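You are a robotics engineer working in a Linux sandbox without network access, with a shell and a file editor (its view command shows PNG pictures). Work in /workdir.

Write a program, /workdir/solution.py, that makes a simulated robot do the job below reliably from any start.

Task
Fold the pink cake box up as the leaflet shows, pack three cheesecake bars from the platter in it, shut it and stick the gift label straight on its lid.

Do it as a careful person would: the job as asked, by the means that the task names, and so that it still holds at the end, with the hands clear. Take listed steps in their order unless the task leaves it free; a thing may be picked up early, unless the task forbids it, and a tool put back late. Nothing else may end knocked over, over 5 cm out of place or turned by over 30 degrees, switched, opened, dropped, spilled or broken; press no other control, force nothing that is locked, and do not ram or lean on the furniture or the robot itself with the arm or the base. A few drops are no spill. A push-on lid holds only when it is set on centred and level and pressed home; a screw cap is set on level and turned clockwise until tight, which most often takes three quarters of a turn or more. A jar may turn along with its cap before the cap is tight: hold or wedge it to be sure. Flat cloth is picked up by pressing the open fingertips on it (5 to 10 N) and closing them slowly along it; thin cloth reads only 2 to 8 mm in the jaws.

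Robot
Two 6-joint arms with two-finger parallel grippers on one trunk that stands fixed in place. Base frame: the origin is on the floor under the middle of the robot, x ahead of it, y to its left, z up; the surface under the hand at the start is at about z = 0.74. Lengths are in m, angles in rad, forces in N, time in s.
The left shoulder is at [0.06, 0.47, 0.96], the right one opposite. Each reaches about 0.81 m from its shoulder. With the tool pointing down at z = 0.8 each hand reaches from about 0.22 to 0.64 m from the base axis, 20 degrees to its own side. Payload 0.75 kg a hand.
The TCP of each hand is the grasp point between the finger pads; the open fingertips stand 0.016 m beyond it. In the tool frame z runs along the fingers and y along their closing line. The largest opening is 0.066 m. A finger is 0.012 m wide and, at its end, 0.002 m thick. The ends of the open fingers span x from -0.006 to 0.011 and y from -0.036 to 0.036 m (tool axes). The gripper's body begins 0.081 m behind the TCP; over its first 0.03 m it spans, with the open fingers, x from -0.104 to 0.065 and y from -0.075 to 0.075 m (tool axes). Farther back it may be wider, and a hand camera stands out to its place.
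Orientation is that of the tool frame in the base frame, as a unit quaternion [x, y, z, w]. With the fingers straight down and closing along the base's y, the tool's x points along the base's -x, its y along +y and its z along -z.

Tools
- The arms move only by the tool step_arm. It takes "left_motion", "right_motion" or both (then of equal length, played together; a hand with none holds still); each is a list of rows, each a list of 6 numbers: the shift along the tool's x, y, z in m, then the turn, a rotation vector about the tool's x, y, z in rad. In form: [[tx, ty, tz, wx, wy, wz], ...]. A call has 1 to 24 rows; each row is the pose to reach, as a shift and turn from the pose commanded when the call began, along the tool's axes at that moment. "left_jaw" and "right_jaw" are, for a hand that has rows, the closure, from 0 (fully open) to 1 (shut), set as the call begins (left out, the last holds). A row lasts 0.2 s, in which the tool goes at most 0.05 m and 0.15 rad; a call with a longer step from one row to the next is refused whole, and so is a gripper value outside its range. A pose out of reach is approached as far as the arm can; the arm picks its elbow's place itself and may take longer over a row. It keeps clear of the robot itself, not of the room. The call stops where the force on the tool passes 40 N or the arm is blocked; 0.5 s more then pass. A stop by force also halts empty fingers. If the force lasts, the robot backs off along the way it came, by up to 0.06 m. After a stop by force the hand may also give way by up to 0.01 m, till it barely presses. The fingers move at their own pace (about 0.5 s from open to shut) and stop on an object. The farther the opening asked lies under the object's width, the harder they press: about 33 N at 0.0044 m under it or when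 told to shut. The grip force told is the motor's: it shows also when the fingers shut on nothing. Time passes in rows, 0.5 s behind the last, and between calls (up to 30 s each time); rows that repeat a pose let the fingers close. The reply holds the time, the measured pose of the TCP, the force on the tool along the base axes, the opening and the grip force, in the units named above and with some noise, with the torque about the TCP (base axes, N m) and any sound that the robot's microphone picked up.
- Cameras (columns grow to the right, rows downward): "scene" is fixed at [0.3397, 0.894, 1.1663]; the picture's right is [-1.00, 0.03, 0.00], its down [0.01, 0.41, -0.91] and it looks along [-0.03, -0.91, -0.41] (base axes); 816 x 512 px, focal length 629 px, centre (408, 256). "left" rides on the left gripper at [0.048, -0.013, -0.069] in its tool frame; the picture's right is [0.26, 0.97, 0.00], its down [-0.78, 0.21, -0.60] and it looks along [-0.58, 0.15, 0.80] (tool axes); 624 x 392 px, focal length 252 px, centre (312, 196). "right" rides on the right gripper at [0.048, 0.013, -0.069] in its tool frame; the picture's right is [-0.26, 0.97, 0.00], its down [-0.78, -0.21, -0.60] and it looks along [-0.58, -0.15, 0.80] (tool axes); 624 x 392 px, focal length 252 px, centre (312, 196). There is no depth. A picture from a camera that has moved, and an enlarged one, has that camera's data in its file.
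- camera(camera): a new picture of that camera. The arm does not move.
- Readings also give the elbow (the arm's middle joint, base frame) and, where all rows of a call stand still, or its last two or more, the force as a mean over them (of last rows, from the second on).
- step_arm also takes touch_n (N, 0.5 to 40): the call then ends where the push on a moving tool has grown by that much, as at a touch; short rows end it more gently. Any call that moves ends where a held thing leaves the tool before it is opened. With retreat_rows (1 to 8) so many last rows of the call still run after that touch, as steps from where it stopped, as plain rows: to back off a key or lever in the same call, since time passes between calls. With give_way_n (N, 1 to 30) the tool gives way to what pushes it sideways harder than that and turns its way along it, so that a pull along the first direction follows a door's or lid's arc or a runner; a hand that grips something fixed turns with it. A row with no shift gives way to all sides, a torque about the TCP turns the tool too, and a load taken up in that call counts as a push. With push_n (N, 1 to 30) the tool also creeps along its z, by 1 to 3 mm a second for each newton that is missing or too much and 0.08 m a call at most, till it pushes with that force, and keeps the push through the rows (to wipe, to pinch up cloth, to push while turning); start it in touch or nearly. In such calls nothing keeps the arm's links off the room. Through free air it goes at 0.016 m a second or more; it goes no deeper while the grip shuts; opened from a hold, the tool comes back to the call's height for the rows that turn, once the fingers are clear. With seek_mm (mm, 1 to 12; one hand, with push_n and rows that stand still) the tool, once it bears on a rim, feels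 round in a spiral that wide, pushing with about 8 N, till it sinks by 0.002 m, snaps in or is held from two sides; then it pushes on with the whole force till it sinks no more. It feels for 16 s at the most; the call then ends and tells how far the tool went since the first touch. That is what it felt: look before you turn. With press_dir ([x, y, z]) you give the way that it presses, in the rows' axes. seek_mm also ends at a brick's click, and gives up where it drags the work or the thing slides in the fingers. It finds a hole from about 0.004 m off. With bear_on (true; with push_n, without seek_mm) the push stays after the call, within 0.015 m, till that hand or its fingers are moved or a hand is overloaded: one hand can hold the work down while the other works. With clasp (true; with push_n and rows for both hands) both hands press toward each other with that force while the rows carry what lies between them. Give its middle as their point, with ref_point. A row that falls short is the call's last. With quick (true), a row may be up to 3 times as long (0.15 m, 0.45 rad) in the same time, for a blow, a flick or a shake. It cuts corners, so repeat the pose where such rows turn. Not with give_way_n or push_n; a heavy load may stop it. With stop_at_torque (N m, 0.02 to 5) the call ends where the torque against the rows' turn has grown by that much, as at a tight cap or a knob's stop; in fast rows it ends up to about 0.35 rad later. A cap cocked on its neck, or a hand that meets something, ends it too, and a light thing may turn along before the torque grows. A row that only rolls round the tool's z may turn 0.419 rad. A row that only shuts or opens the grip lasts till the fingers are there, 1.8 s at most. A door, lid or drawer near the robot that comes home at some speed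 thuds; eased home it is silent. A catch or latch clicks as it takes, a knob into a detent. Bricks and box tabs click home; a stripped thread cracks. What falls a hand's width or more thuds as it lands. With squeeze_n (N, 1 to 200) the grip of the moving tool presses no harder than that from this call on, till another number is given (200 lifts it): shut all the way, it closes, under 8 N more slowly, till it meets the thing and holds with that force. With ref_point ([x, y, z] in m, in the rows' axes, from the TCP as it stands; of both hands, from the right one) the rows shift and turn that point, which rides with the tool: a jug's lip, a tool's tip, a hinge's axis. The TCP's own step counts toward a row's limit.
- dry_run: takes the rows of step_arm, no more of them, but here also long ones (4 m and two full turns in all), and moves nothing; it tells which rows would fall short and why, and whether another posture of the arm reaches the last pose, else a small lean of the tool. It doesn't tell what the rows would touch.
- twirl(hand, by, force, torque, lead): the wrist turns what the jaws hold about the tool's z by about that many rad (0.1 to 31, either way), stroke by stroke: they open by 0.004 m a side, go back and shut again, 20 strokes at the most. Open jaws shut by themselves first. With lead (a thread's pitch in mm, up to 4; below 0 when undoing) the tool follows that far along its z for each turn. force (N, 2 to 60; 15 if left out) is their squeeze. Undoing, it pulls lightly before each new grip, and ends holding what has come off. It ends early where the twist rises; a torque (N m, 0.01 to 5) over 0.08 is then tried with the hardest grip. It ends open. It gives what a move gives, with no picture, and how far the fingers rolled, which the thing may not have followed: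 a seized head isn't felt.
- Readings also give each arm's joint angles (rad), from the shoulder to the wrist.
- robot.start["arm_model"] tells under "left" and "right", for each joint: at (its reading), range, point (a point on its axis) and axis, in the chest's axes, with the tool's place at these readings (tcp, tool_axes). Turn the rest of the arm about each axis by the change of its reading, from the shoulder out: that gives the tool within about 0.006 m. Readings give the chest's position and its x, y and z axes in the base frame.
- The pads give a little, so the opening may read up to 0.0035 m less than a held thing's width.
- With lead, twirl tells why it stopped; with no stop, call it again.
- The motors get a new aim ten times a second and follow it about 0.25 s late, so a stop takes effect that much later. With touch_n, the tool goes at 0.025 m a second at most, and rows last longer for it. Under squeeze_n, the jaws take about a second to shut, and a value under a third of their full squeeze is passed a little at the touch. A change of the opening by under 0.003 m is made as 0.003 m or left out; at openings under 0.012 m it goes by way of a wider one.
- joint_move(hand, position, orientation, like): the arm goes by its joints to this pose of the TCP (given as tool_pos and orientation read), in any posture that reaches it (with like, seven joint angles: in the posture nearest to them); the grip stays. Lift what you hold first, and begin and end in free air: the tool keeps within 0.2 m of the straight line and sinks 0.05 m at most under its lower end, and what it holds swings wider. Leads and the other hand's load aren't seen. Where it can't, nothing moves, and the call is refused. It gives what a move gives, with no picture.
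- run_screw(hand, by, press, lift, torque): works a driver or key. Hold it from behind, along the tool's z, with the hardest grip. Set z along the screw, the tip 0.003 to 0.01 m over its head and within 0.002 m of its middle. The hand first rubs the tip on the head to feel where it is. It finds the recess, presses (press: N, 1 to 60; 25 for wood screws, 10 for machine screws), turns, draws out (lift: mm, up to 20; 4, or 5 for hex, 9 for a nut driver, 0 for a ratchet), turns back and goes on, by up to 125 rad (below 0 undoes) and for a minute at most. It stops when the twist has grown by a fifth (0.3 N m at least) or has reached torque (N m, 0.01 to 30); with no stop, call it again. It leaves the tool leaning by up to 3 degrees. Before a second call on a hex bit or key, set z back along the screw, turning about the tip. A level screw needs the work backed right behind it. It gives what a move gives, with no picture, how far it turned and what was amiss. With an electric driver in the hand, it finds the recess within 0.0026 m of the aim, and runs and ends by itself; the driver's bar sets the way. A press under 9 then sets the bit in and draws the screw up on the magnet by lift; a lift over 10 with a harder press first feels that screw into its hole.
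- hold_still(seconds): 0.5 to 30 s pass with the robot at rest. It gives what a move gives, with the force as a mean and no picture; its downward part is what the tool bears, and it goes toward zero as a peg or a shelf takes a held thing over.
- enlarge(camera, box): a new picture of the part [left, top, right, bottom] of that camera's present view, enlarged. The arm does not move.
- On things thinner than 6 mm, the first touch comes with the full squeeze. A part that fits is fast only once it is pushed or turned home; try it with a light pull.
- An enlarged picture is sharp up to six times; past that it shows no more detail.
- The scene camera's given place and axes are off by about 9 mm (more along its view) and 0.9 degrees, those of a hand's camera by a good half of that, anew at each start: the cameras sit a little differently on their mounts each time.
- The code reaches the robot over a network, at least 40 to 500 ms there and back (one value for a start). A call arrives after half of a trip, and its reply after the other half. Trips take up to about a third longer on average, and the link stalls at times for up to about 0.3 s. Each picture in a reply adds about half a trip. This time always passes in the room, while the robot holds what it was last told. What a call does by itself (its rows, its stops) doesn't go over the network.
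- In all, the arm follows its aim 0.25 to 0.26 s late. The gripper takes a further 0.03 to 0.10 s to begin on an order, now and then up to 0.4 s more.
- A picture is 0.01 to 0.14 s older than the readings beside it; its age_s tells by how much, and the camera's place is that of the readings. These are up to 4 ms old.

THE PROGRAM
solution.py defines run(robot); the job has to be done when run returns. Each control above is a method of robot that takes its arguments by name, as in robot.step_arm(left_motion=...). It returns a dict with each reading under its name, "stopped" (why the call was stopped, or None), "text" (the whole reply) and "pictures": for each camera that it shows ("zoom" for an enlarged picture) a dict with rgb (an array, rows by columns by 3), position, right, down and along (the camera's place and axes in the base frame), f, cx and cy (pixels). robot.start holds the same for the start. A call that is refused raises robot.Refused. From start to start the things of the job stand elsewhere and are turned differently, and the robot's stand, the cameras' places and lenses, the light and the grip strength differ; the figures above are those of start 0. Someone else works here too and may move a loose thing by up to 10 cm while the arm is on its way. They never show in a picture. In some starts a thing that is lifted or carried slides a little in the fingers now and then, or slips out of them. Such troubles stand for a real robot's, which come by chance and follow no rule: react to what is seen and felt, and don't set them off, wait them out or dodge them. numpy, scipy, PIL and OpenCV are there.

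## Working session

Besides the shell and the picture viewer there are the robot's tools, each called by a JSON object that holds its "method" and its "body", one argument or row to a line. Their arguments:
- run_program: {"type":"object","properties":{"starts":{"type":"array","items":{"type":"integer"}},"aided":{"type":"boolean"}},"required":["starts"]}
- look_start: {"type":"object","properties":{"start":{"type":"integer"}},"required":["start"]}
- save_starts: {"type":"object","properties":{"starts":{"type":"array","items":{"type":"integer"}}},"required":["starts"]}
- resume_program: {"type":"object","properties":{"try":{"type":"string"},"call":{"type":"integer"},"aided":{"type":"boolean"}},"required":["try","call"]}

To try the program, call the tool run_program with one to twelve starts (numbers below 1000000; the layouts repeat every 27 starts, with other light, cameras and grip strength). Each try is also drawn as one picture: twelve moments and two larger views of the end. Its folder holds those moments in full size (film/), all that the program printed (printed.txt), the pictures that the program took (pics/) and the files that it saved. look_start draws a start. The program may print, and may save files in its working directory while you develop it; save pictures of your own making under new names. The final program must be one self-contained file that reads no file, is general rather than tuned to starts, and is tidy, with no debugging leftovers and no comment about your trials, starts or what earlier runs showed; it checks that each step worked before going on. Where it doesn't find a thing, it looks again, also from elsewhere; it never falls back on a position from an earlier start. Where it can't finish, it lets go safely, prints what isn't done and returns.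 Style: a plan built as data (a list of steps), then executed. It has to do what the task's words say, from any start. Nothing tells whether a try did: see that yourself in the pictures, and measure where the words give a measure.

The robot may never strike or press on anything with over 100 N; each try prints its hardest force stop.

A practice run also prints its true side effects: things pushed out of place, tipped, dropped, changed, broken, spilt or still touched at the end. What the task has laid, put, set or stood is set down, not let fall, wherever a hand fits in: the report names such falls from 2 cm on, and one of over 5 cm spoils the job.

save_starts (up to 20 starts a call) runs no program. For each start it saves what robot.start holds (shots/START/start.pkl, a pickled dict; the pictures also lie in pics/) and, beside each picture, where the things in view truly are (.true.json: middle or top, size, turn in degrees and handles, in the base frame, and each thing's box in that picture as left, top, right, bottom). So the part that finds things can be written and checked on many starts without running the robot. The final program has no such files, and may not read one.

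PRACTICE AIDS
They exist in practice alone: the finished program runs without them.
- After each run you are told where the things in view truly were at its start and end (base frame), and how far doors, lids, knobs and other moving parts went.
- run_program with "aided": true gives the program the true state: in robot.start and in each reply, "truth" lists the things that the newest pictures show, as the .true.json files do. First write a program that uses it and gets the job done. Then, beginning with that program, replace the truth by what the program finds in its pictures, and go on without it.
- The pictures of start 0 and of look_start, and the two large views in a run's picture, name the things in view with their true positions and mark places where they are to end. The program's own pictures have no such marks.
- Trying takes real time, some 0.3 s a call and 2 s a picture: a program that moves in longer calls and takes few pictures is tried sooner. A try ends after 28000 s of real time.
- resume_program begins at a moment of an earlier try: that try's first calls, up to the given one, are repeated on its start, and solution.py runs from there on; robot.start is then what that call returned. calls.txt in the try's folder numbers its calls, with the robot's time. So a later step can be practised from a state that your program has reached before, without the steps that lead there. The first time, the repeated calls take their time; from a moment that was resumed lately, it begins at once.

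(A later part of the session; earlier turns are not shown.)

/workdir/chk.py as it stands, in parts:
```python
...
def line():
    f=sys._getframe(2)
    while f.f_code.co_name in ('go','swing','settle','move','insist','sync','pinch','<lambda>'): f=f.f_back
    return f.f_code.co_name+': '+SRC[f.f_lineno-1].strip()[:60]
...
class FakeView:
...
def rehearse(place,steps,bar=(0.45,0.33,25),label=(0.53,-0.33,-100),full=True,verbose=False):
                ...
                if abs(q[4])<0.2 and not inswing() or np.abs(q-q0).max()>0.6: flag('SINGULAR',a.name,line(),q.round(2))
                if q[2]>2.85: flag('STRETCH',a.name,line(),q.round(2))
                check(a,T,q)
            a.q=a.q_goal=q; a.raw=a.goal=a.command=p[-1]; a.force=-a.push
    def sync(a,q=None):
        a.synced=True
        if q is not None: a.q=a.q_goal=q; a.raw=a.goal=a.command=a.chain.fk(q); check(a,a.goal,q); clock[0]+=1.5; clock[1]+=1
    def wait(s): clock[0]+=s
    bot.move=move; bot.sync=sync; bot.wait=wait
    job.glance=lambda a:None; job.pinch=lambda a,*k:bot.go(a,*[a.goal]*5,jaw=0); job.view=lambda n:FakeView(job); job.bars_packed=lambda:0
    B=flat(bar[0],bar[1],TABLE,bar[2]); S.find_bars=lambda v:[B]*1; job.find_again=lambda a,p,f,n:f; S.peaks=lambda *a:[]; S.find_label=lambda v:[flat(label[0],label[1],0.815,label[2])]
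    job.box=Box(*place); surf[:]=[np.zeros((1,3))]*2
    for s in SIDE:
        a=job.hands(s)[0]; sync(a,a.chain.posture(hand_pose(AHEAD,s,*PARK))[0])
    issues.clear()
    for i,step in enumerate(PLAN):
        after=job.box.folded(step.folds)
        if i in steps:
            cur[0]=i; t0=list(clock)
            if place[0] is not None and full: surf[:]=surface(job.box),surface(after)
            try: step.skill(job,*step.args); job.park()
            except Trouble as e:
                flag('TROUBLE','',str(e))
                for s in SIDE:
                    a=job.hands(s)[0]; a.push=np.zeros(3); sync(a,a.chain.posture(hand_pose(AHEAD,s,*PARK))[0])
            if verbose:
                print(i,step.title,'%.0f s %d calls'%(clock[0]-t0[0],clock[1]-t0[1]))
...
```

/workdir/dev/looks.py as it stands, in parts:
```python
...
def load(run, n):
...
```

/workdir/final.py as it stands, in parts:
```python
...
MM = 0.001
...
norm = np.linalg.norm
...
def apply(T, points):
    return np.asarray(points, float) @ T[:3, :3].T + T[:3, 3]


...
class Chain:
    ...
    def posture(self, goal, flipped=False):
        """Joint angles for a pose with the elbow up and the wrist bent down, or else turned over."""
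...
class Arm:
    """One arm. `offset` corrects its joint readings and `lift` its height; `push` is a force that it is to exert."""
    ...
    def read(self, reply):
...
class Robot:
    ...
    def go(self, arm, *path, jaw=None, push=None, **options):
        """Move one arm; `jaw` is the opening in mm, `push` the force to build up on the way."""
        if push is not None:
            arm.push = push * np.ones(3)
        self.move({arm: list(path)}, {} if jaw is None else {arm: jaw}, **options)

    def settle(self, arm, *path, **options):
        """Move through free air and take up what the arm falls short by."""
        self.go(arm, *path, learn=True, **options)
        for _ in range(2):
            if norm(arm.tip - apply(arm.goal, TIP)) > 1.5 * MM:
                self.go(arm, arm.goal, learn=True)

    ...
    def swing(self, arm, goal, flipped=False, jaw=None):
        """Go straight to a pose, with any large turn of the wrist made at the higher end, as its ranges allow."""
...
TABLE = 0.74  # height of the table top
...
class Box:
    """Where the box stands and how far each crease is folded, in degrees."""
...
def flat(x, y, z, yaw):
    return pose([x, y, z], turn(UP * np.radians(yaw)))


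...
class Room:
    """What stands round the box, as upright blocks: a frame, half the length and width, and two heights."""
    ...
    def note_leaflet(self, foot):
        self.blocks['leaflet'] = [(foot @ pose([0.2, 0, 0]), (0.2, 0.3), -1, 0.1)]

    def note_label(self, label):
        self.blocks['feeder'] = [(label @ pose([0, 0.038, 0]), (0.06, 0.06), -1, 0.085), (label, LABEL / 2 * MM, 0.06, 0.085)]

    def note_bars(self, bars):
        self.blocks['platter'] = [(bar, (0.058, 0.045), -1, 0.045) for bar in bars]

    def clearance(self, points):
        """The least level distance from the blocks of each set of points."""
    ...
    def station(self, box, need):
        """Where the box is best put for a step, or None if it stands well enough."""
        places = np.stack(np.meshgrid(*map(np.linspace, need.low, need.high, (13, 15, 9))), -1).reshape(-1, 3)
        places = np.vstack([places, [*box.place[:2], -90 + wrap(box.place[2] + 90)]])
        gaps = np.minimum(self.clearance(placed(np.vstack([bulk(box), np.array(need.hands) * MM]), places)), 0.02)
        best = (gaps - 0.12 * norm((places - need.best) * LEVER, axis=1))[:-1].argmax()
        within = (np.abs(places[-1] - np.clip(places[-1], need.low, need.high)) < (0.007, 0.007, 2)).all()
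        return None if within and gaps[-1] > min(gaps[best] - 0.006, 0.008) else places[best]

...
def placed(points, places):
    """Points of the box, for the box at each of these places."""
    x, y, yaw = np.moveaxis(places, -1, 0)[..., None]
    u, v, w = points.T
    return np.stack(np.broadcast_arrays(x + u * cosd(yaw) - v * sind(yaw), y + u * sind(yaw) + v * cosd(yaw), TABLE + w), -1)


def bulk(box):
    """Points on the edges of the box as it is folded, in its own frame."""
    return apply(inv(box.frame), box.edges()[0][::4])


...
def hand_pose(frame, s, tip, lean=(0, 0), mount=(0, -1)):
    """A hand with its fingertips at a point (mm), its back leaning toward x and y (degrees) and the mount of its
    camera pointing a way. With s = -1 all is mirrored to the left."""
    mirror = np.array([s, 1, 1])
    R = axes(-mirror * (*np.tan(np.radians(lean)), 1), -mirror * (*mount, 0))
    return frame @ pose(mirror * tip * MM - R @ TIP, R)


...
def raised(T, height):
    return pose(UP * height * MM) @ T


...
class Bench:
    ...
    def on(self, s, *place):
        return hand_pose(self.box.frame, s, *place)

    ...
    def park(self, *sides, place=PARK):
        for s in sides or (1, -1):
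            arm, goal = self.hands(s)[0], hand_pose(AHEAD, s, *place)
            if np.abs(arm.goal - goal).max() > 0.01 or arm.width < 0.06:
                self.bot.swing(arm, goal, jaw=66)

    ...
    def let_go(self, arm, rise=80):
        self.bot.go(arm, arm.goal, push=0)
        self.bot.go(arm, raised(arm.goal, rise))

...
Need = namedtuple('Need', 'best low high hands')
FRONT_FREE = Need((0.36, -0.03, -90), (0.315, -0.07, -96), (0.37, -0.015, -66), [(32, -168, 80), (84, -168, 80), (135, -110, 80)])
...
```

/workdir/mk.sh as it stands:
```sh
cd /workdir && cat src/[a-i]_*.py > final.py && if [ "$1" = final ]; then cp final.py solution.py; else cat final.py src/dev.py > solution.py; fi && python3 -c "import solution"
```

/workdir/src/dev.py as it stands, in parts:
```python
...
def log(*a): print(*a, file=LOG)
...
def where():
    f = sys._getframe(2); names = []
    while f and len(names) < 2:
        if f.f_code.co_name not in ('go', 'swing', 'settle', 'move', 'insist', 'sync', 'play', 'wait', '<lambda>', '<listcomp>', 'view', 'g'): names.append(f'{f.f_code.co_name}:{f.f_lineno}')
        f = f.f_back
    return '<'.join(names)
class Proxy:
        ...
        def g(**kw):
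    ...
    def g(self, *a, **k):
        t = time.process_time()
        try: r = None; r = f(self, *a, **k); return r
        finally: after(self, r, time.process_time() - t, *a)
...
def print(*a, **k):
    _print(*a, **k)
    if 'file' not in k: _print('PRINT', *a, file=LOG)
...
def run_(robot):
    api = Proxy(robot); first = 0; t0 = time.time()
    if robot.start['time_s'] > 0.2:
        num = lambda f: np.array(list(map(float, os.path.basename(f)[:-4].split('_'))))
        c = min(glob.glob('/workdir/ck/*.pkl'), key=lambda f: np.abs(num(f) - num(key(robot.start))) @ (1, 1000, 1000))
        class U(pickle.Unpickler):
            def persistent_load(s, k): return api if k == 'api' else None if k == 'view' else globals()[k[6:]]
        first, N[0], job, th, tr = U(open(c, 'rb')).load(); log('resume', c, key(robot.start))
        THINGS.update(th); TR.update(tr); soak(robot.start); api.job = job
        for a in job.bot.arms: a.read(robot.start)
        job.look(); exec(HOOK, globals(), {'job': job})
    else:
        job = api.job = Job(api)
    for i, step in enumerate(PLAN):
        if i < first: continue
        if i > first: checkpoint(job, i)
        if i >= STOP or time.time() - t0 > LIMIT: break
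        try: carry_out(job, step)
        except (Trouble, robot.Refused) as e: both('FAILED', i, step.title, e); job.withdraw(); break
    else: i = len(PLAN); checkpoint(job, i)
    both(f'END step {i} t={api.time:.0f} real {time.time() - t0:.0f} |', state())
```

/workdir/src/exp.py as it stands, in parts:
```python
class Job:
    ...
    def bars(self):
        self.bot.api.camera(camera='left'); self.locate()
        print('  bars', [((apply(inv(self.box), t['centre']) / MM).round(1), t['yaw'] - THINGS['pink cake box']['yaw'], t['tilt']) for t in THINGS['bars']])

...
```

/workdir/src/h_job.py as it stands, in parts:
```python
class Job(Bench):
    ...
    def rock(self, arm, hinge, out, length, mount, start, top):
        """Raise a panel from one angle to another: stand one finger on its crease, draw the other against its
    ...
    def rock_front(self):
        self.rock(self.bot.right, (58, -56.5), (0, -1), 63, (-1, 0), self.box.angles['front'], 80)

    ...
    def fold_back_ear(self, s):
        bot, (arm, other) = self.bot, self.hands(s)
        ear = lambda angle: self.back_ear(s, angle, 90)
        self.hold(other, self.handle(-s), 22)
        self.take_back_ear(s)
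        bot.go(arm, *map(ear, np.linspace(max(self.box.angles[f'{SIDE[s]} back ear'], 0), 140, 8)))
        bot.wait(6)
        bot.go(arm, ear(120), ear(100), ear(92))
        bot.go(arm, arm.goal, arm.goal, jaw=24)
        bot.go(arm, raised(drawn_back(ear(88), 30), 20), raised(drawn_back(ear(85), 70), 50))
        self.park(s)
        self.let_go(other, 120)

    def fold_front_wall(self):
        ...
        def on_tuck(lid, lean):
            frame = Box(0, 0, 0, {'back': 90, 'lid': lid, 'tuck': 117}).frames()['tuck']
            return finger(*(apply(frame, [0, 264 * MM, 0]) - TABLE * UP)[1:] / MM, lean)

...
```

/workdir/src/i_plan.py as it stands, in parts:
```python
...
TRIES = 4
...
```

```bash
cd /workdir; cat > dev/sub.py <<'EOF'
def sub(p,*pairs):
    p='/workdir/'+p; s=open(p).read()
    if isinstance(pairs[0],str): pairs=[pairs]
    for a,b in pairs:
        assert a in s,(p,a); s=s.replace(a,b)
    open(p,'w').write(s)
EOF
python3 /tmp/e1.py; python3 - <<'EOF'
import sys; sys.path.insert(0,'dev')
from sub import sub
sub('src/dev.py', "'insist', 'sync', 'play'", "'insist', 'aim', 'anchor', 'play'")
sub('src/dev.py', "for a in job.bot.arms: a.read(robot.start)", "for a in job.bot.arms: a.read(robot.start); a.__dict__.setdefault('anchored', True)")
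sub('chk.py', "a.synced=True", "a.anchored=True")
sub('chk.py', "bot.sync=sync;", "bot.anchor=sync; bot.aim=lambda a,T,q:sync(a,q); job.has_moved=lambda a:False; job.latched=set(); job.look=lambda **k:None;")
sub('chk.py', "'insist','sync','pinch'", "'insist','aim','anchor','pinch'")
sub('chk.py', "cur[0]=i; t0=list(clock)", "cur[0]=i; t0=list(clock); job.latched={-1} if i==14 else set()")
sub('chk.py', "    def wait(s): clock[0]+=s\n", "    def wait(s): clock[0]+=s\n    type(bot).heard=property(lambda s:'click',lambda s,v:None)\n")
EOF
sh mk.sh; rm -f log.txt; ALL=1 python3 chk.py at 0.348 0 -90 12 23; python3 chk.py at 0.348 0 -90 15 17;  python3 chk.py corners 12 23 1; cat lay.py | head -30; ls shots | tr '\n' ' '
```

```text
12 latch the left wall 120 s 69 calls
     BOX0 left latch_side: bot.go(arm, finger(150, 46, 33, 64), finger(125, 42, 33, 64) ['fing']
     BOX0 left latch_side: bot.go(arm, finger(110, 44, 33, 64), step=0.008) ['fing']
     BOX0 left latch_side: bot.go(arm, finger(110, 46, 35, 50)) ['fing']
     BOX0 left latch_side: bot.go(arm, arm.goal, jaw=50) ['fing']
     BOX0 left latch_side: bot.insist(arm, finger(97, z, lean, 50), along=inward, step= ['fing']
     BOX1 left latch_side: bot.insist(arm, finger(97, z, lean, 50), along=inward, step= ['cam']
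     BOX0 left latch_side: bot.go(arm, finger(96, z, 2, width)) ['cam']
     BOX1 left latch_side: bot.go(arm, finger(96, z, 2, width)) ['cam']
     BOX0 left latch_side: bot.insist(arm, arm.goal, arm.goal, jaw=width, along=inward) ['cam']
     BOX1 left latch_side: bot.insist(arm, arm.goal, arm.goal, jaw=width, along=inward) ['cam']
     HANDS left latch_side: bot.go(arm, finger(95, 28, 2, 23), push=0, step=0.005) ['cam']
     BOX0 left latch_side: bot.go(arm, finger(95, 28, 2, 23), push=0, step=0.005) ['rail', 'cam']
     BOX1 left latch_side: bot.go(arm, finger(95, 28, 2, 23), push=0, step=0.005) ['cam', 'fing']
     HANDS left latch_side: bot.go(arm, finger(90.3, 28, 1, 0), jaw=12) ['cam']
     BOX0 left latch_side: bot.go(arm, finger(90.3, 28, 1, 0), jaw=12) ['rail', 'cam', 'fing']
     BOX1 left latch_side: bot.go(arm, finger(90.3, 28, 1, 0), jaw=12) ['cam', 'fing']
     HANDS left latch_side: self.pinch(arm, 6, 11) ['cam']
     BOX0 left latch_side: self.pinch(arm, 6, 11) ['rail', 'cam', 'fing']
     BOX1 left latch_side: self.pinch(arm, 6, 11) ['cam', 'fing']
     HANDS left latch_side: bot.go(arm, arm.goal, arm.goal, jaw=0, squeeze_n=5, push=-3  ['cam']
     BOX0 left latch_side: bot.go(arm, arm.goal, arm.goal, jaw=0, squeeze_n=5, push=-3  ['rail', 'cam', 'fing']
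     BOX1 left latch_side: bot.go(arm, arm.goal, arm.goal, jaw=0, squeeze_n=5, push=-3  ['cam', 'fing']
     HANDS right let_go: self.bot.go(arm, arm.goal, push=0) ['rail']
     HANDS right let_go: self.bot.go(arm, raised(arm.goal, rise)) ['rail']
     BOX0 right square_walls: bot.go(arm, over(84, 60), step=0.008) ['rail']
     BOX1 right square_walls: bot.go(arm, over(84, 60), step=0.008) ['rail']
     BOX0 right square_walls: bot.go(arm, arm.goal, arm.goal, push=-14 * UP) ['rail']
     BOX1 right square_walls: bot.go(arm, arm.goal, arm.goal, push=-14 * UP) ['rail']
     BOX0 right square_walls: bot.go(arm, arm.goal, jaw=width) ['rail']
     BOX1 right square_walls: bot.go(arm, arm.goal, jaw=width) ['rail']
     BOX0 left latch_side: bot.go(arm, arm.goal, arm.goal, jaw=0, squeeze_n=13, push=0) ['rail', 'cam', 'fing']
     BOX1 left latch_side: bot.go(arm, arm.goal, arm.goal, jaw=0, squeeze_n=13, push=0) ['cam', 'fing']
     BOX0 left latch_side: bot.go(arm, finger(90.3, z, 1, 0), step=0.002) ['rail', 'cam', 'fing']
     BOX1 left latch_side: bot.go(arm, finger(90.3, z, 1, 0), step=0.002) ['cam', 'fing']
     BOX0 left latch_side: bot.go(arm, finger(90.3, self.where(arm)[2], 2, 0)) ['rail', 'cam', 'body', 'fing']
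     BOX1 left latch_side: bot.go(arm, finger(90.3, self.where(arm)[2], 2, 0)) ['cam', 'fing']
     BOX0 left latch_side: bot.go(arm, arm.goal, jaw=30, squeeze_n=200) ['rail', 'cam', 'body', 'fing']
     BOX1 left latch_side: bot.go(arm, arm.goal, jaw=30, squeeze_n=200) ['cam', 'fing']
     BOX0 left latch_side: bot.go(arm, raised(arm.goal, 80)) ['rail', 'cam', 'fing']
     BOX1 left latch_side: bot.go(arm, raised(arm.goal, 80)) ['cam']
     BOX0 left park: self.bot.swing(arm, goal, jaw=66) ['cam']
     BOX1 left park: self.bot.swing(arm, goal, jaw=66) ['cam']
     BOX0 right let_go: self.bot.go(arm, arm.goal, push=0) ['rail']
     BOX1 right let_go: self.bot.go(arm, arm.goal, push=0) ['rail']
     BOX0 right let_go: self.bot.go(arm, raised(arm.goal, rise)) ['rail']
     BOX1 right let_go: self.bot.go(arm, raised(arm.goal, rise)) ['rail']
23 shut the lid 52 s 28 calls
     BOX0 right shut: bot.go(right, on_tuck(start, max(bent, 90), 52), on_tuck(sta ['fing']
     BOX0 right shut: bot.go(right, on_tuck(max(lid, start), tuck, width), jaw=wid ['fing']
     BOX0 right shut: bot.go(right, on_tuck(max(lid, start), 135, 30), step=0.006, ['rail', 'fing']
     BOX0 right let_go: self.bot.go(arm, raised(arm.goal, rise)) ['rail']
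     BOX0 right park: self.bot.swing(arm, goal, jaw=66) ['rail']
15 pack the first bar 45 s 21 calls
17 pack the third bar 59 s 28 calls
12
      latch the left wall
      [0.329, -0.037, -94.5] SINGULAR:r
      [0.329, 0.037, -94.5] SINGULAR:r
      [0.371, 0.037, -94.5] SINGULAR:r
23
      shut the lid
      [0.371, 0.037, -85.5] TROUBLE:
1
      raise the front wall
      [0.303, -0.097, -94.5] SLAB:r
      [0.303, -0.038, -94.5] SLAB:r
      [0.382, -0.038, -49.5] UNREACH:r
import json,glob,sys,pickle
for s in sorted(int(p.split('/')[1]) for p in glob.glob('shots/*')):
    T={}
    bars=[]
    for c in ['scene','left','right']:
        for t in json.load(open(f'shots/{s}/pics/000_{c}.true.json'))['things']:
            if t['name']=='cheesecake bar':
                if t['centre'] not in [b['centre'] for b in bars]: bars.append(t)
            else: T[t['name']]=t
    st=pickle.load(open(f'shots/{s}/start.pkl','rb'))
    def f(n):
        t=T.get(n)
        return '-' if t is None else f"{t['centre']} {t['yaw']:.0f}"
    print(s,'box',f('pink cake box'),T['pink cake box']['size'],'lab',f('gift label'),'plat',f('platter'),len(bars),bars[0]['size'],[round(b['yaw']) for b in bars], 'cam',st['pictures']['scene']['position'])
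0 1 10 11 12 13 2 3 4 5 6 7 8 9 
```

```bash
cd /workdir; python3 - <<'EOF'
import sys; sys.path.insert(0,'dev')
from sub import sub
sub('src/h_job.py', ("over = lambda x, z: self.on(s, (x, 0, z), (52, 0), (1, 0))","over = lambda x, z: self.on(s, (x, 0, z), (56, 0), (1, 0))"),
 ("bot.go(arm, self.on(s, (95, -35, 100), (52, -10), (1, 0)))\n        bot.settle(arm, over(90, 78), jaw=66)\n        bot.go(arm, over(84, 60), step=0.008)",
  "bot.go(arm, self.on(s, (100, -25, 95), (45, -10), (1, 0)))\n        bot.settle(arm, over(92, 78), jaw=66)\n        bot.go(arm, over(87, 60), step=0.008)"))
EOF
sh mk.sh; rm -f log.txt; python3 chk.py at 0.329 -0.037 -94.5 12 | grep -v BOX; python3 chk.py at 0.371 0.037 -85.5 23;  ALL=1 python3 chk.py at 0.348 0 -90 12 | grep right; python3 lay.py | cut -c1-150
```

```text
12 latch the left wall 119 s 69 calls
     HANDS left latch_side: bot.go(arm, finger(95, 28, 2, 23), push=0, step=0.005) ['cam']
     HANDS left latch_side: bot.go(arm, finger(90.3, 28, 1, 0), jaw=12) ['cam']
     HANDS left latch_side: self.pinch(arm, 6, 11) ['cam']
     HANDS left latch_side: bot.go(arm, arm.goal, arm.goal, jaw=0, squeeze_n=5, push=-3  ['cam']
     HANDS right let_go: self.bot.go(arm, arm.goal, push=0) ['rail']
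     HANDS right let_go: self.bot.go(arm, raised(arm.goal, rise)) ['rail']
     SINGULAR right square_walls: bot.go(arm, self.on(s, (100, -25, 95), (45, -10), (1, 0))) [0.8  0.2  2.32 1.51 0.31 0.99]
23 shut the lid 14 s 6 calls
     TROUBLE  the right arm cannot reach [0.427 0.006 1.005]
     HANDS right let_go: self.bot.go(arm, arm.goal, push=0) ['rail']
     HANDS right let_go: self.bot.go(arm, raised(arm.goal, rise)) ['rail']
0 box [0.252, -0.017, 0.741] -99 [0.186, 0.113, 0.003] lab [0.427, -0.271, 0.815] -99 plat [0.346, 0.375, 0.743] 55 3 [0.086, 0.04, 0.025] [53, 57, 58
1 box [0.31, 0.004, 0.741] -55 [0.186, 0.113, 0.003] lab [0.458, -0.262, 0.815] -83 plat - 3 [0.086, 0.04, 0.025] [85, 89, 90] cam [ 0.2198 -0.8383  1
2 box [0.498, 0.003, 0.741] 109 [0.186, 0.113, 0.003] lab [0.426, -0.362, 0.815] -67 plat [0.336, 0.481, 0.743] -48 3 [0.086, 0.04, 0.025] [-50, -45, 
3 box [0.36, -0.051, 0.741] -117 [0.186, 0.113, 0.003] lab [0.426, -0.352, 0.815] -114 plat - 3 [0.086, 0.04, 0.025] [162, 163, 158] cam [ 0.3602 -0.8
4 box [0.392, 0.091, 0.741] 64 [0.186, 0.113, 0.003] lab [0.482, -0.27, 0.815] -87 plat - 3 [0.086, 0.04, 0.025] [158, 153, 157] cam [0.2332 1.0245 1.
5 box [0.286, 0.003, 0.741] -90 [0.186, 0.113, 0.003] lab [0.562, -0.331, 0.815] -124 plat [0.465, 0.371, 0.743] 22 3 [0.086, 0.04, 0.025] [20, 25, 24
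6 box [0.353, 0.017, 0.741] -44 [0.186, 0.113, 0.003] lab [0.418, -0.374, 0.815] -85 plat - 3 [0.086, 0.04, 0.025] [-65, -69, -64] cam [0.0851 0.8775 
7 box [0.34, 0.064, 0.741] -84 [0.186, 0.113, 0.003] lab [0.612, -0.272, 0.815] -119 plat [0.552, 0.357, 0.743] 112 3 [0.086, 0.04, 0.025] [114, 115, 
8 box [0.379, -0.01, 0.741] -59 [0.186, 0.113, 0.003] lab [0.535, -0.344, 0.815] -87 plat - 3 [0.086, 0.04, 0.025] [118, 117, 113] cam [0.298  0.9221 
9 box [0.336, 0.188, 0.741] -120 [0.186, 0.113, 0.003] lab [0.431, -0.289, 0.815] -83 plat - 3 [0.086, 0.04, 0.025] [154, 153, 149] cam [0.0836 1.0441
10 box [0.451, -0.049, 0.741] 138 [0.186, 0.113, 0.003] lab [0.288, -0.389, 0.815] -75 plat - 3 [0.086, 0.04, 0.025] [138, 137, 133] cam [ 0.2527 -0.8
11 box [0.348, -0.013, 0.741] -92 [0.186, 0.113, 0.003] lab [0.408, -0.407, 0.815] -116 plat - 3 [0.086, 0.04, 0.025] [18, 19, 14] cam [0.1202 0.937  
12 box [0.359, 0.029, 0.741] -119 [0.186, 0.113, 0.003] lab [0.554, -0.309, 0.815] -93 plat [0.341, 0.388, 0.743] 10 3 [0.086, 0.04, 0.025] [13, 8, 12
13 box [0.28, 0.074, 0.741] -80 [0.186, 0.113, 0.003] lab [0.454, -0.274, 0.815] -124 plat [0.412, 0.368, 0.743] -50 3 [0.086, 0.04, 0.025] [-47, -52,
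```

```bash
cd /workdir; python3 - <<'EOF'
import sys; sys.path.insert(0,'dev')
from sub import sub
sub('src/h_job.py', "raised(on_tuck(start, bent, 52), 55)", "raised(on_tuck(start, bent, 52), 40)")
EOF
sh mk.sh; rm -f log.txt; python3 chk.py corners 23; python3 - <<'EOF'
import pickle, itertools
from final import *
st=pickle.load(open('shots/5/start.pkl','rb')); R=Arm('right',st)
for c in itertools.product((0.329,0.371),(-0.037,0.037),(-94,-86)):
    b=Box(*c); print(c,*[R.chain.posture(hand_pose(b.frame,1,*p))[0].round(2)[3:] for p in (((50,-22,88),(4,0),(1,0)),((100,-25,95),(45,-10),(1,0)),((92,0,78),(56,0),(1,0)),((87,0,55),(56,0),(1,0)))])
EOF
grep -h LEAFLET runs/07[4-7]*/log.txt | sort | uniq | tr '\n' ';'
```

```text
23
      shut the lid
      [0.371, 0.037, -85.5] UNREACH:r
(0.329, -0.037, -94) [0.04 0.94 2.6 ] [1.95 0.44 0.48] [1.9  0.78 0.48] [1.97 0.8  0.39]
(0.329, -0.037, -86) [0.05 0.96 2.43] [1.62 0.55 0.61] [1.64 0.85 0.6 ] [1.7  0.85 0.52]
(0.329, 0.037, -94) [0.03 1.09 2.69] [1.96 0.32 0.62] [1.99 0.67 0.57] [2.06 0.69 0.5 ]
(0.329, 0.037, -86) [0.04 1.1  2.53] [1.62 0.45 0.78] [1.7  0.75 0.72] [1.77 0.76 0.64]
(0.371, -0.037, -94) [0.05 1.   2.53] [1.73 0.47 0.63] [1.75 0.79 0.6 ] [1.82 0.8  0.52]
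(0.371, -0.037, -86) [0.06 1.02 2.36] [1.47 0.6  0.72] [1.52 0.88 0.71] [1.57 0.87 0.64]
(0.371, 0.037, -94) [0.04 1.15 2.62] [1.7  0.36 0.81] [1.82 0.68 0.71] [1.89 0.69 0.63]
(0.371, 0.037, -86) [0.05 1.17 2.46] [1.44 0.5  0.9 ] [1.57 0.79 0.83] [1.62 0.78 0.77]
LEAFLET 0.621 5;LEAFLET 0.627 -7;LEAFLET 0.627 0;LEAFLET 0.641 -3;LEAFLET 0.645 3;LEAFLET 0.651 -3;LEAFLET 0.675 1;LEAFLET 0.681 -2;LEAFLET 0.689 7;LEAFLET 0.703 -1;LEAFLET 0.703 0;LEAFLET 0.725 -1;
```

```bash
cd /workdir; python3 - <<'EOF'
import sys; sys.path.insert(0,'dev')
from sub import sub
sub('src/h_job.py', ("""        self.let_go(arm, 85)
        bot.go(arm, self.on(s, (100, -25, 95), (45, -10), (1, 0)))
        bot.settle(arm, over(92, 78), jaw=66)
""", """        self.let_go(arm, 90)
        bot.go(arm, self.on(s, (190, -40, 140), (4, 0), (1, 0)))
        bot.swing(arm, over(160, 110), jaw=66)
        bot.settle(arm, over(92, 78))
"""), ("""        self.park(s)
        self.let_go(other, 110)
        if 'click'""", """        self.park(s)
        self.let_go(other, 110)
        if 'click'"""))
EOF
sh mk.sh; rm -f log.txt; python3 chk.py corners 12;  ALL=1 python3 chk.py at 0.348 0 -90 12 | grep right; cat > /tmp/st.py <<'EOF'
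import sys; sys.path.insert(0,'/workdir')
from final import *
import chk
for foot,yaw in ((0.6,0),(0.621,5),(0.627,-7),(0.627,0),(0.641,-3),(0.651,-3),(0.675,1),(0.725,0)):
    room=Room(); room.note_leaflet(flat(foot,0,TABLE,yaw)); room.note_label(flat(0.43,-0.27,0.815,-99)); room.note_bars([flat(0.35,0.3,0.77,55)])
    for f in (0,27):
        b=Box(0.3,0.1,-100,{'front':f}); g=room.station(b,FRONT_FREE); b=Box(*g,{'front':f})
        gap=room.clearance(placed(bulk(b),g)); gap2=room.clearance(placed(np.array(FRONT_FREE.hands)*MM,g))
        print(foot,yaw,f,g.round(3),'gaps',gap.round(3),gap2.round(3),'tcp',apply(b.frame,[0.058,-0.089,0]).round(3)[:2], {k[0] for k in chk.rehearse(g,[1],full=False)[0].get(1,{})})
EOF
python3 /tmp/st.py
```

```text
12
      latch the left wall
     HANDS right let_go: self.bot.go(arm, arm.goal, push=0) ['rail']
     HANDS right let_go: self.bot.go(arm, raised(arm.goal, rise)) ['rail']
0.6 0 0 [ 3.26e-01 -5.10e-02 -7.70e+01] gaps -0.016 -0.015 tcp [ 0.253 -0.128] set()
0.6 0 27 [ 3.26e-01 -5.10e-02 -7.70e+01] gaps -0.016 -0.015 tcp [ 0.253 -0.128] set()
0.621 5 0 [ 3.42e-01 -5.10e-02 -8.70e+01] gaps -0.005 -0.009 tcp [ 0.257 -0.114] set()
0.621 5 27 [ 3.42e-01 -5.10e-02 -8.70e+01] gaps -0.005 -0.009 tcp [ 0.257 -0.114] set()
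0.627 -7 0 [ 3.37e-01 -5.10e-02 -8.20e+01] gaps -0.008 -0.01 tcp [ 0.257 -0.121] set()
0.627 -7 27 [ 3.37e-01 -5.10e-02 -8.20e+01] gaps -0.008 -0.01 tcp [ 0.257 -0.121] set()
0.627 0 0 [ 3.48e-01 -5.10e-02 -9.20e+01] gaps -0.008 -0.008 tcp [ 0.257 -0.106] set()
0.627 0 27 [ 3.48e-01 -5.10e-02 -9.20e+01] gaps -0.008 -0.008 tcp [ 0.257 -0.106] set()
0.641 -3 0 [ 3.53e-01 -5.10e-02 -9.20e+01] gaps -0.002 -0.002 tcp [ 0.262 -0.106] set()
0.641 -3 27 [ 3.53e-01 -5.10e-02 -9.20e+01] gaps -0.002 -0.002 tcp [ 0.262 -0.106] set()
0.651 -3 0 [ 3.59e-01 -4.80e-02 -9.20e+01] gaps 0.003 0.003 tcp [ 0.268 -0.103] set()
0.651 -3 27 [ 3.59e-01 -4.80e-02 -9.20e+01] gaps 0.003 0.003 tcp [ 0.268 -0.103] set()
0.675 1 0 [ 3.59e-01 -5.10e-02 -9.20e+01] gaps 0.006 0.003 tcp [ 0.268 -0.106] set()
0.675 1 27 [ 3.59e-01 -5.10e-02 -9.20e+01] gaps 0.006 0.003 tcp [ 0.268 -0.106] set()
0.725 0 0 [ 3.59e-01 -5.10e-02 -9.20e+01] gaps 0.006 0.003 tcp [ 0.268 -0.106] set()
0.725 0 27 [ 3.59e-01 -5.10e-02 -9.20e+01] gaps 0.006 0.003 tcp [ 0.268 -0.106] set()
```

```bash
cd /workdir; python3 - <<'EOF'
import sys; sys.path.insert(0,'dev')
from sub import sub
sub('src/f_room.py', "best = (gaps - 0.12 * norm(", "best = (gaps + 3 * np.minimum(gaps - 0.005, 0) - 0.12 * norm(")
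EOF
sh mk.sh; rm -f log.txt; cat > /tmp/st.py <<'EOF'
import sys,glob,re,json; sys.path.insert(0,'/workdir')
from final import *
np.set_printoptions(suppress=True)
def layout(s):
    room=Room(); bars=[]; lab=None
    for c in ['scene','left','right']:
        for t in json.load(open(f'shots/{s}/pics/000_{c}.true.json'))['things']:
            if t['name']=='cheesecake bar': bars.append(flat(*t['centre'],t['yaw']))
            if t['name']=='gift label': lab=flat(*t['centre'],t['yaw'])
    room.note_bars(bars); room.note_label(lab)
    for f in sorted(glob.glob(f'runs/07*_start{s}/log.txt')):
        m=re.search(r'LEAFLET (\S+) (\S+)',open(f).read())
        if m: room.note_leaflet(flat(float(m[1]),0,TABLE,float(m[2]))); return room,m[1]
    room.note_leaflet(flat(0.66,0,TABLE,0)); return room,'?'
if __name__=='__main__':
  import chk
  for s in range(14):
    room,foot=layout(s)
    b=Box(0.3,0.1,-100); g=room.station(b,FRONT_FREE); b=Box(*g)
    gap=room.clearance(placed(bulk(b),g)); gap2=room.clearance(placed(np.array(FRONT_FREE.hands)*MM,g))
    print(s,foot,g.round(3),'gaps',gap.round(3),gap2.round(3),'tcp',apply(b.frame,[0.058,-0.089,0]).round(3)[:2], {k[0] for k in chk.rehearse(g,[1],full=False)[0].get(1,{})})
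EOF
python3 /tmp/st.py
```

```text
0 0.627 [  0.337  -0.051 -82.   ] gaps -0.009 -0.01 tcp [ 0.257 -0.121] set()
1 0.627 [  0.337  -0.051 -77.   ] gaps -0.001 -0.004 tcp [ 0.263 -0.128] set()
2 0.651 [  0.348  -0.051 -62.   ] gaps 0.024 0.032 tcp [ 0.297 -0.144] set()
3 0.689 [  0.375  -0.045 -87.   ] gaps 0.022 0.024 tcp [ 0.289 -0.108] set()
4 0.641 [  0.342  -0.09  -72.   ] gaps 0.005 0.009 tcp [ 0.276 -0.173] set()
5 ? [  0.353  -0.051 -72.   ] gaps 0.019 0.019 tcp [ 0.287 -0.134] set()
6 0.703 [  0.375  -0.051 -87.   ] gaps 0.039 0.024 tcp [ 0.289 -0.114] set()
7 ? [  0.353  -0.051 -72.   ] gaps 0.019 0.019 tcp [ 0.287 -0.134] set()
8 0.725 [  0.375  -0.051 -87.   ] gaps 0.061 0.024 tcp [ 0.289 -0.114] set()
9 0.703 [  0.359  -0.045 -92.   ] gaps 0.001 0.003 tcp [ 0.268 -0.1  ] set()
10 0.645 [  0.342  -0.051 -62.   ] gaps 0.021 0.027 tcp [ 0.291 -0.144] set()
11 0.681 [  0.37   -0.051 -87.   ] gaps 0.02 0.019 tcp [ 0.284 -0.114] set()
12 0.675 [  0.37   -0.051 -87.   ] gaps 0.019 0.019 tcp [ 0.284 -0.114] set()
13 0.621 [  0.321  -0.045 -57.   ] gaps 0.002 0.002 tcp [ 0.278 -0.142] set()
```

```bash
cd /workdir; python3 - <<'EOF'
import json
for s in (0,1,9):
    seen=set()
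    for c in ['scene','left','right']:
        for t in json.load(open(f'shots/{s}/pics/000_{c}.true.json'))['things']:
            if not t['name'].startswith('pink cake') and t['name'] not in seen:
                seen.add(t['name']); print(s,{k:v for k,v in t.items() if k!='box'})
EOF
grep -v '^  ' runs/077_start1/log.txt | head -20 | cut -c1-200; grep "rock" runs/077_start1/log.txt | head -8 | cut -c1-330; grep -h "STATION" runs/076_start0/log.txt runs/076_start9/log.txt| head
```

```text
0 {'name': 'cheesecake bar', 'centre': [0.346, 0.375, 0.758], 'size': [0.086, 0.04, 0.025], 'yaw': 53.0, 'tilt': 0, 'foot_top_z': [0.746, 0.771]}
0 {'name': 'gift label', 'centre': [0.427, -0.271, 0.815], 'size': [0.07, 0.09, 0.0], 'yaw': -99.0, 'tilt': 0, 'foot_top_z': [0.814, 0.816]}
0 {'name': 'platter', 'centre': [0.346, 0.375, 0.743], 'size': [0.11, 0.235, 0.006], 'yaw': 55.0, 'tilt': 0, 'foot_top_z': [0.74, 0.746]}
1 {'name': 'cheesecake bar', 'centre': [0.54, 0.376, 0.758], 'size': [0.086, 0.04, 0.025], 'yaw': 85.0, 'tilt': 0, 'foot_top_z': [0.746, 0.771]}
1 {'name': 'gift label', 'centre': [0.458, -0.262, 0.815], 'size': [0.07, 0.09, 0.0], 'yaw': -83.0, 'tilt': 0, 'foot_top_z': [0.814, 0.816]}
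9 {'name': 'cheesecake bar', 'centre': [0.443, 0.608, 0.758], 'size': [0.086, 0.04, 0.025], 'yaw': 154.0, 'tilt': 0, 'foot_top_z': [0.746, 0.771]}
9 {'name': 'gift label', 'centre': [0.431, -0.289, 0.815], 'size': [0.07, 0.09, 0.0], 'yaw': -83.0, 'tilt': 0, 'foot_top_z': [0.814, 0.816]}
LEAFLET 0.627 0
BARS [(array([0.552, 0.361]), 84), (array([0.631, 0.355]), 90), (array([0.474, 0.367]), 88)] [([0.54, 0.376, 0.758], 85.0), ([0.462, 0.379, 0.758], 89.0), ([0.618, 0.372, 0.758], 90.0)]
LABEL (array([ 0.453, -0.265]), -85.0) [[0.458, -0.262, 0.815], -83.0]
LOOK 33 5666/0.93 cpu 0.6 err [ 0.8 -2.6 -1.2]  ||  | 0.310 0.004 -55 tilt 0
== call 34 t=44 next 1:raise the front wall |  | 0.310 0.004 -55 tilt 0
STATION [  0.311   0.001 -56.204] -> [  0.333  -0.031 -84.75 ]
GRIPS [[-120.0, 90.0], [120.0, -60.0]] 10 of 10
LIFT left 0.0
LIFT right 1.0
LOOK 61 5535/0.97 cpu 0.7 err [ 0.5 -2.6 -1.2]  ||  | 0.329 -0.030 -76 tilt 0
PRINT raise the front wall: a move fell short: out of reach
LOOK 71  cpu 0.0 err [ 0.5 -2.6 -1.2]  ||  | 0.329 -0.030 -76 tilt 0
PRINT FAILED 1 raise the front wall it found no way there; nothing moved
PRINT END step 1 t=101 real 120 |  | 0.329 -0.030 -76 tilt 0
  62 step rock:1127<rock_front:1148 R[ 55.9 -88.7  64.5] F[ 2 -1  1] w65.9
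  63 came glance:1023<rock:1128 right
  64 came glance:1023<rock:1128 scene
  65 step rock:1129<rock_front:1148 R[ 56.5 -87.6  13.6] F[1 0 0] w65.9
  66 step rock:1129<rock_front:1148 R[ 56.5 -87.6  11.6] F[-1  0  1] w65.9
  67 step rock:1129<rock_front:1148 R[ 56.5 -87.7  11.5] F[0 0 1] w65.9
  68 step rock:1130<rock_front:1148 R[ 56.7 -87.9  11.3] F[0 0 1] w65.9 right hand out of reach, approached as far as the arm can: row 1 (row 1: the arm would meet the robot's body; short by 0.01 m and 0.0 rad)
STATION [  0.25   -0.014 -98.304] -> [  0.327   0.03  -65.   ]
STATION [   0.39    -0.242 -117.3  ] -> [  0.318   0.01  -93.75 ]
STATION [   0.382   -0.26  -114.772] -> [  0.318   0.01  -93.75 ]
STATION [   0.382   -0.254 -114.256] -> [  0.318   0.01  -93.75 ]
STATION [   0.345   -0.325 -114.591] -> [  0.318   0.01  -93.75 ]
STATION [   0.327   -0.349 -110.614] -> [  0.315   0.003 -90.   ]
STATION [   0.324   -0.345 -111.209] -> [  0.315   0.003 -90.   ]
STATION [   0.334   -0.351 -108.131] -> [  0.319   0.003 -92.   ]
STATION [   0.325   -0.326 -117.84 ] -> [  0.328   0.003 -90.   ]
```

```bash
cd /workdir; cat > /tmp/st2.py <<'EOF'
import sys; sys.path.insert(0,'/tmp')
from st import *
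for X0 in (58,74):
  R=FRONT_FREE._replace(hands=[(X0-26,-188,80),(X0+26,-188,80),(-141,-92,40)],high=(0.375,-0.03,-52))
  L=Need((0.365,0.05,-90),(0.31,0.03,-128),(0.375,0.09,-88),[(-x,y,z) for x,y,z in R.hands])
  for s in range(14):
    room,foot=layout(s); o=[]
    for N,sg in ((R,1),(L,-1)):
        b=Box(0.2,0.1,-100); g=room.station(b,N); b=Box(*g)
        gap=room.clearance(placed(bulk(b),g)); gap2=room.clearance(placed(np.array(N.hands)*MM,g))
        o+=[g.round(3),'gaps',gap.round(3),gap2.round(3),'tcp',apply(b.frame,[sg*X0*MM,-0.089,0]).round(3)[0],' | ']
    print(s,foot,*o)
EOF
python3 /tmp/st2.py; python3 chk.py 1 2>&1 | head
```

```text
0 0.627 [  0.315  -0.03  -62.   ] gaps -0.007 -0.001 tcp 0.264  |  [   0.332    0.03  -123.   ] gaps 0.013 0.013 tcp 0.289  | 
1 0.627 [  0.337  -0.051 -77.   ] gaps -0.001 -0.004 tcp 0.263  |  [   0.337    0.051 -123.   ] gaps 0.017 0.018 tcp 0.294  | 
2 0.651 [  0.348  -0.03  -67.   ] gaps 0.019 0.022 tcp 0.289  |  [   0.348    0.051 -118.   ] gaps 0.021 0.032 tcp 0.297  | 
3 0.689 [  0.375  -0.043 -87.   ] gaps 0.024 0.024 tcp 0.289  |  [   0.37     0.043 -118.   ] gaps 0.023 0.054 tcp 0.318  | 
4 0.641 [  0.342  -0.09  -72.   ] gaps 0.005 0.009 tcp 0.276  |  [   0.337    0.051 -118.   ] gaps 0.022 0.021 tcp 0.286  | 
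5 ? [  0.353  -0.051 -72.   ] gaps 0.019 0.019 tcp 0.287  |  [  0.359   0.043 -98.   ] gaps 0.011 0.012 tcp 0.279  | 
6 0.703 [  0.375  -0.051 -87.   ] gaps 0.039 0.024 tcp 0.289  |  [  0.375   0.051 -93.   ] gaps 0.041 0.024 tcp 0.289  | 
7 ? [  0.353  -0.051 -72.   ] gaps 0.019 0.019 tcp 0.287  |  [   0.353    0.034 -113.   ] gaps 0.02 0.028 tcp 0.294  | 
8 0.725 [  0.375  -0.051 -87.   ] gaps 0.061 0.024 tcp 0.289  |  [  0.375   0.051 -93.   ] gaps 0.057 0.024 tcp 0.289  | 
9 0.703 [  0.359  -0.047 -92.   ] gaps 0.001 0.003 tcp 0.268  |  [  0.375   0.051 -93.   ] gaps 0.041 0.024 tcp 0.289  | 
10 0.645 [  0.342  -0.051 -62.   ] gaps 0.021 0.027 tcp 0.291  |  [   0.342    0.047 -118.   ] gaps 0.022 0.027 tcp 0.291  | 
11 0.681 [  0.37   -0.051 -87.   ] gaps 0.02 0.019 tcp 0.284  |  [   0.375    0.03  -113.   ] gaps 0.019 0.049 tcp 0.316  | 
12 0.675 [  0.37   -0.051 -87.   ] gaps 0.019 0.019 tcp 0.284  |  [   0.364    0.03  -113.   ] gaps 0.02 0.039 tcp 0.305  | 
13 0.621 [  0.332  -0.03  -62.   ] gaps 0.006 0.016 tcp 0.28  |  [   0.337    0.03  -123.   ] gaps 0.017 0.018 tcp 0.294  | 
0 0.627 [  0.337  -0.043 -82.   ] gaps -0.007 -0.007 tcp 0.259  |  [   0.326    0.034 -118.   ] gaps 0.014 0.014 tcp 0.282  | 
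1 0.627 [  0.337  -0.056 -77.   ] gaps -0.0 -0.0 tcp 0.267  |  [   0.337    0.051 -123.   ] gaps 0.017 0.018 tcp 0.303  | 
2 0.651 [  0.342  -0.051 -67.   ] gaps 0.023 0.023 tcp 0.289  |  [   0.342    0.051 -113.   ] gaps 0.022 0.023 tcp 0.289  | 
3 0.689 [  0.375  -0.043 -87.   ] gaps 0.024 0.025 tcp 0.29  |  [   0.37     0.043 -118.   ] gaps 0.023 0.057 tcp 0.326  | 
4 0.641 [  0.337  -0.056 -72.   ] gaps 0.008 0.008 tcp 0.275  |  [   0.337    0.051 -118.   ] gaps 0.022 0.025 tcp 0.293  | 
5 ? [  0.348  -0.051 -72.   ] gaps 0.024 0.019 tcp 0.286  |  [  0.359   0.043 -98.   ] gaps 0.011 0.014 tcp 0.281  | 
6 0.703 [  0.375  -0.051 -87.   ] gaps 0.039 0.025 tcp 0.29  |  [  0.375   0.051 -93.   ] gaps 0.041 0.025 tcp 0.29  | 
7 ? [  0.348  -0.051 -72.   ] gaps 0.024 0.019 tcp 0.286  |  [   0.348    0.034 -108.   ] gaps 0.022 0.019 tcp 0.286  | 
8 0.725 [  0.375  -0.051 -87.   ] gaps 0.061 0.025 tcp 0.29  |  [  0.375   0.051 -93.   ] gaps 0.057 0.025 tcp 0.29  | 
9 0.703 [  0.359  -0.047 -92.   ] gaps 0.001 0.002 tcp 0.267  |  [  0.375   0.051 -93.   ] gaps 0.041 0.025 tcp 0.29  | 
10 0.645 [  0.342  -0.069 -67.   ] gaps 0.019 0.023 tcp 0.289  |  [   0.342    0.047 -118.   ] gaps 0.022 0.03 tcp 0.299  | 
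11 0.681 [  0.37   -0.051 -87.   ] gaps 0.02 0.019 tcp 0.285  |  [   0.375    0.03  -113.   ] gaps 0.019 0.056 tcp 0.322  | 
12 0.675 [  0.37   -0.051 -87.   ] gaps 0.019 0.019 tcp 0.285  |  [   0.364    0.03  -113.   ] gaps 0.02 0.045 tcp 0.311  | 
13 0.621 [  0.326  -0.03  -67.   ] gaps 0.008 0.007 tcp 0.273  |  [   0.337    0.03  -123.   ] gaps 0.017 0.018 tcp 0.303  | 
```

```bash
cd /workdir; python3 - <<'EOF'
import sys; sys.path.insert(0,'dev')
from sub import sub
sub('src/i_plan.py', '''FRONT_FREE = Need((0.365, -0.05, -90), (0.31, -0.09, -92), (0.375, -0.045, -52), [(32, -188, 80), (84, -188, 80), (-141, -92, 40)])''',
 '''FRONT_FREE = Need((0.365, 0.05, -95), (0.32, 0.035, -124), (0.372, 0.08, -88), [(-32, -188, 80), (-84, -188, 80), (141, -92, 40)])''')
sub('src/h_job.py', "self.rock(self.bot.right, (58, -56.5), (0, -1), 63, (-1, 0),", "self.rock(self.bot.left, (-58, -56.5), (0, -1), 63, (1, 0),")
EOF
sh mk.sh; rm -f log.txt; python3 chk.py corners 1 2; sed -i 's/\[0.058,-0.089,0\]/[-0.058,-0.089,0]/; s/Box(0.3,0.1,-100)/Box(0.2,0.1,-100)/' /tmp/st.py; python3 /tmp/st.py
cat > devcfg.py <<'EOF'
STOP = 13; LIMIT = 4500; PEEK = ['latch_side', 'square_walls']; HOOK = 'global TRIES; TRIES = 1'
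EOF
```

```text
1
      raise the front wall
      [0.313, 0.028, -85.5] SLAB:l
      [0.313, 0.087, -85.5] SLAB:l
      [0.379, 0.028, -126.5] UNREACH:l
2
      raise the front wall more
      [0.313, 0.028, -85.5] SLAB:l
      [0.313, 0.087, -85.5] SLAB:l
      [0.379, 0.028, -126.5] UNREACH:l
0 0.627 [   0.329    0.035 -119.5  ] gaps 0.013 0.014 tcp [0.28  0.129] set()
1 0.627 [   0.337    0.051 -124.   ] gaps 0.018 0.017 tcp [0.296 0.149] set()
2 0.651 [   0.346    0.058 -115.   ] gaps 0.02 0.024 tcp [0.29  0.148] set()
3 0.689 [   0.372    0.035 -115.   ] gaps 0.02 0.05 tcp [0.316 0.125] {'UNREACH'}
4 0.641 [   0.337    0.051 -119.5  ] gaps 0.023 0.023 tcp [0.288 0.145] set()
5 ? [  0.359   0.051 -97.   ] gaps 0.011 0.011 tcp [0.278 0.119] set()
6 0.703 [  0.368   0.051 -97.   ] gaps 0.036 0.02 tcp [0.286 0.119] set()
7 ? [   0.35     0.038 -110.5  ] gaps 0.021 0.02 tcp [0.287 0.124] set()
8 0.725 [  0.368   0.051 -97.   ] gaps 0.052 0.02 tcp [0.286 0.119] set()
9 0.703 [  0.368   0.051 -97.   ] gaps 0.045 0.02 tcp [0.286 0.119] set()
10 0.645 [   0.342    0.035 -115.   ] gaps 0.019 0.02 tcp [0.286 0.125] set()
11 0.681 [   0.368    0.041 -119.5  ] gaps 0.02 0.053 tcp [0.319 0.136] {'UNREACH'}
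12 0.675 [   0.368    0.035 -115.   ] gaps 0.019 0.046 tcp [0.312 0.125] {'UNREACH'}
13 0.621 [   0.337    0.048 -124.   ] gaps 0.017 0.017 tcp [0.296 0.146] set()
```

{"method": "resume_program", "body": {
  "try": "077_start3",
  "call": 497,
  "aided": true
}}

```text
start 3: the program ran to its end; ended at 1014 s after 172 calls; force stops 0; side effects: none; picture: runs/082_start3/film.png
truly, at the start (base frame, m): pink cake box middle [0.36, -0.051, 0.741], turned -117.0 degrees; cheesecake bar middle [0.347, 0.299, 0.758], turned 162.0 degrees; pink cake box inside top [0.363, -0.053, 0.743], turned -117.0 degrees; cheesecake bar middle [0.4, 0.446, 0.758], turned 163.0 degrees; cheesecake bar middle [0.373, 0.372, 0.758], turned 158.0 degrees; gift label middle [0.426, -0.352, 0.815], turned -114.0 degrees; pink cake box front wall middle [0.282, -0.011, 0.741], turned to 0.0 degrees (shut 90.0, open 0.0); pink cake box back wall middle [0.438, -0.091, 0.741], turned to -0.0 degrees (shut 90.0, open 0.0); pink cake box right outer wall middle [0.303, -0.162, 0.741], turned to -0.0 degrees (shut 90.0, open 0.0); pink cake box right front ear middle [0.23, -0.114, 0.741], turned to -0.0 degrees (shut 90.0, open 0.0); pink cake box right back ear middle [0.384, -0.193, 0.741], turned to 0.0 degrees (shut 90.0, open 0.0); pink cake box right wall top middle [0.287, -0.193, 0.741], turned to 0.0 degrees (shut 90.0, open 0.0); pink cake box left outer wall middle [0.417, 0.06, 0.741], turned to -0.0 degrees (shut 90.0, open 0.0); pink cake box left front ear middle [0.335, 0.091, 0.741], turned to -0.0 degrees (shut 90.0, open 0.0); pink cake box left back ear middle [0.489, 0.012, 0.741], turned to 0.0 degrees (shut 90.0, open 0.0); pink cake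 box right inner wall middle [0.271, -0.224, 0.741], turned to 0.0 degrees (shut 90.0, open 0.0)
truly, at the end (base frame, m): pink cake box middle [0.29, 0.192, 0.784], turned -29.0 degrees; pink cake box inside top [0.292, 0.195, 0.782], turned -29.0 degrees; cheesecake bar middle [0.4, 0.446, 0.758], turned 163.0 degrees; gift label middle [0.426, -0.352, 0.815], turned -114.0 degrees; pink cake box front wall middle [0.282, 0.178, 0.851], turned to 81.4 degrees (shut 90.0, open 0.0); pink cake box left inner wall middle [0.225, 0.287, 0.827], turned to 67.8 degrees (shut 90.0, open 0.0); pink cake box left wall top middle [0.194, 0.292, 0.818], turned to 41.0 degrees (shut 90.0, open 0.0); pink cake box right front ear middle [0.373, 0.147, 0.834], turned to 78.9 degrees (shut 90.0, open 0.0); pink cake box left outer wall middle [0.201, 0.264, 0.8], turned to 51.5 degrees (shut 90.0, open 0.0); pink cake box lid middle [0.359, 0.315, 0.797], turned to -2.0 degrees (shut 90.0, open 0.0); pink cake box left lid wing middle [0.268, 0.367, 0.797], turned to 0.0 degrees (shut 90.0, open 0.0); pink cake box tuck flap middle [0.395, 0.379, 0.835], turned to -0.0 degrees (shut 90.0, open 0.0); pink cake box back wall middle [0.322, 0.248, 0.757], turned to 78.2 degrees (shut 90.0, open 0.0); pink cake box right back ear middle [0.397, 0.191, 0.778], turned to 80.1 degrees (shut 90.0, open 0.0); pink cake box right outer wall middle [0.399, 0.131, 0.785], turned to 0.8 degrees (shut 90.0, open 0.0); pink cake box right lid wing middle [0.451, 0.264, 0.798], turned to -0.0 degrees (shut 90.0, open 0.0)
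truly, parts that move: pink cake box front wall turns from 90 (shut) to 0 (open) degrees: 0 at the start, 0 to 82.2 on the way, 81.4 at the end; pink cake box back wall turns from 90 (shut) to 0 (open) degrees: -0 at the start, -0 to 81.9 on the way, 78.2 at the end; pink cake box right outer wall turns from 90 (shut) to 0 (open) degrees: -0 at the start, -0 to 0.8 on the way, 0.8 at the end; pink cake box right front ear turns from 90 (shut) to 0 (open) degrees: -0 at the start, -0 to 84.1 on the way, 78.9 at the end; pink cake box right back ear turns from 90 (shut) to 0 (open) degrees: 0 at the start, 0 to 86.1 on the way, 80.1 at the end; pink cake box right wall top turns from 90 (shut) to 0 (open) degrees: 0 at the start, 0 to 1.1 on the way, 0.7 at the end; pink cake box left outer wall turns from 90 (shut) to 0 (open) degrees: -0 at the start, -0 to 90.3 on the way, 51.5 at the end; pink cake box left front ear turns from 90 (shut) to 0 (open) degrees: -0 at the start, -0 to 90.2 on the way, 79.9 at the end
latch the left wall: the tabs did not click
FAILED 12 latch the left wall the box does not look as it should
END step 12 t=1014 real 454 | F=81 B=78 lid=-2 LFE=80 LBE=82 LO=52 LT=41 LI=68 RFE=79 RBE=80 RI=23 | 0.290 0.192 -29 tilt 49
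```

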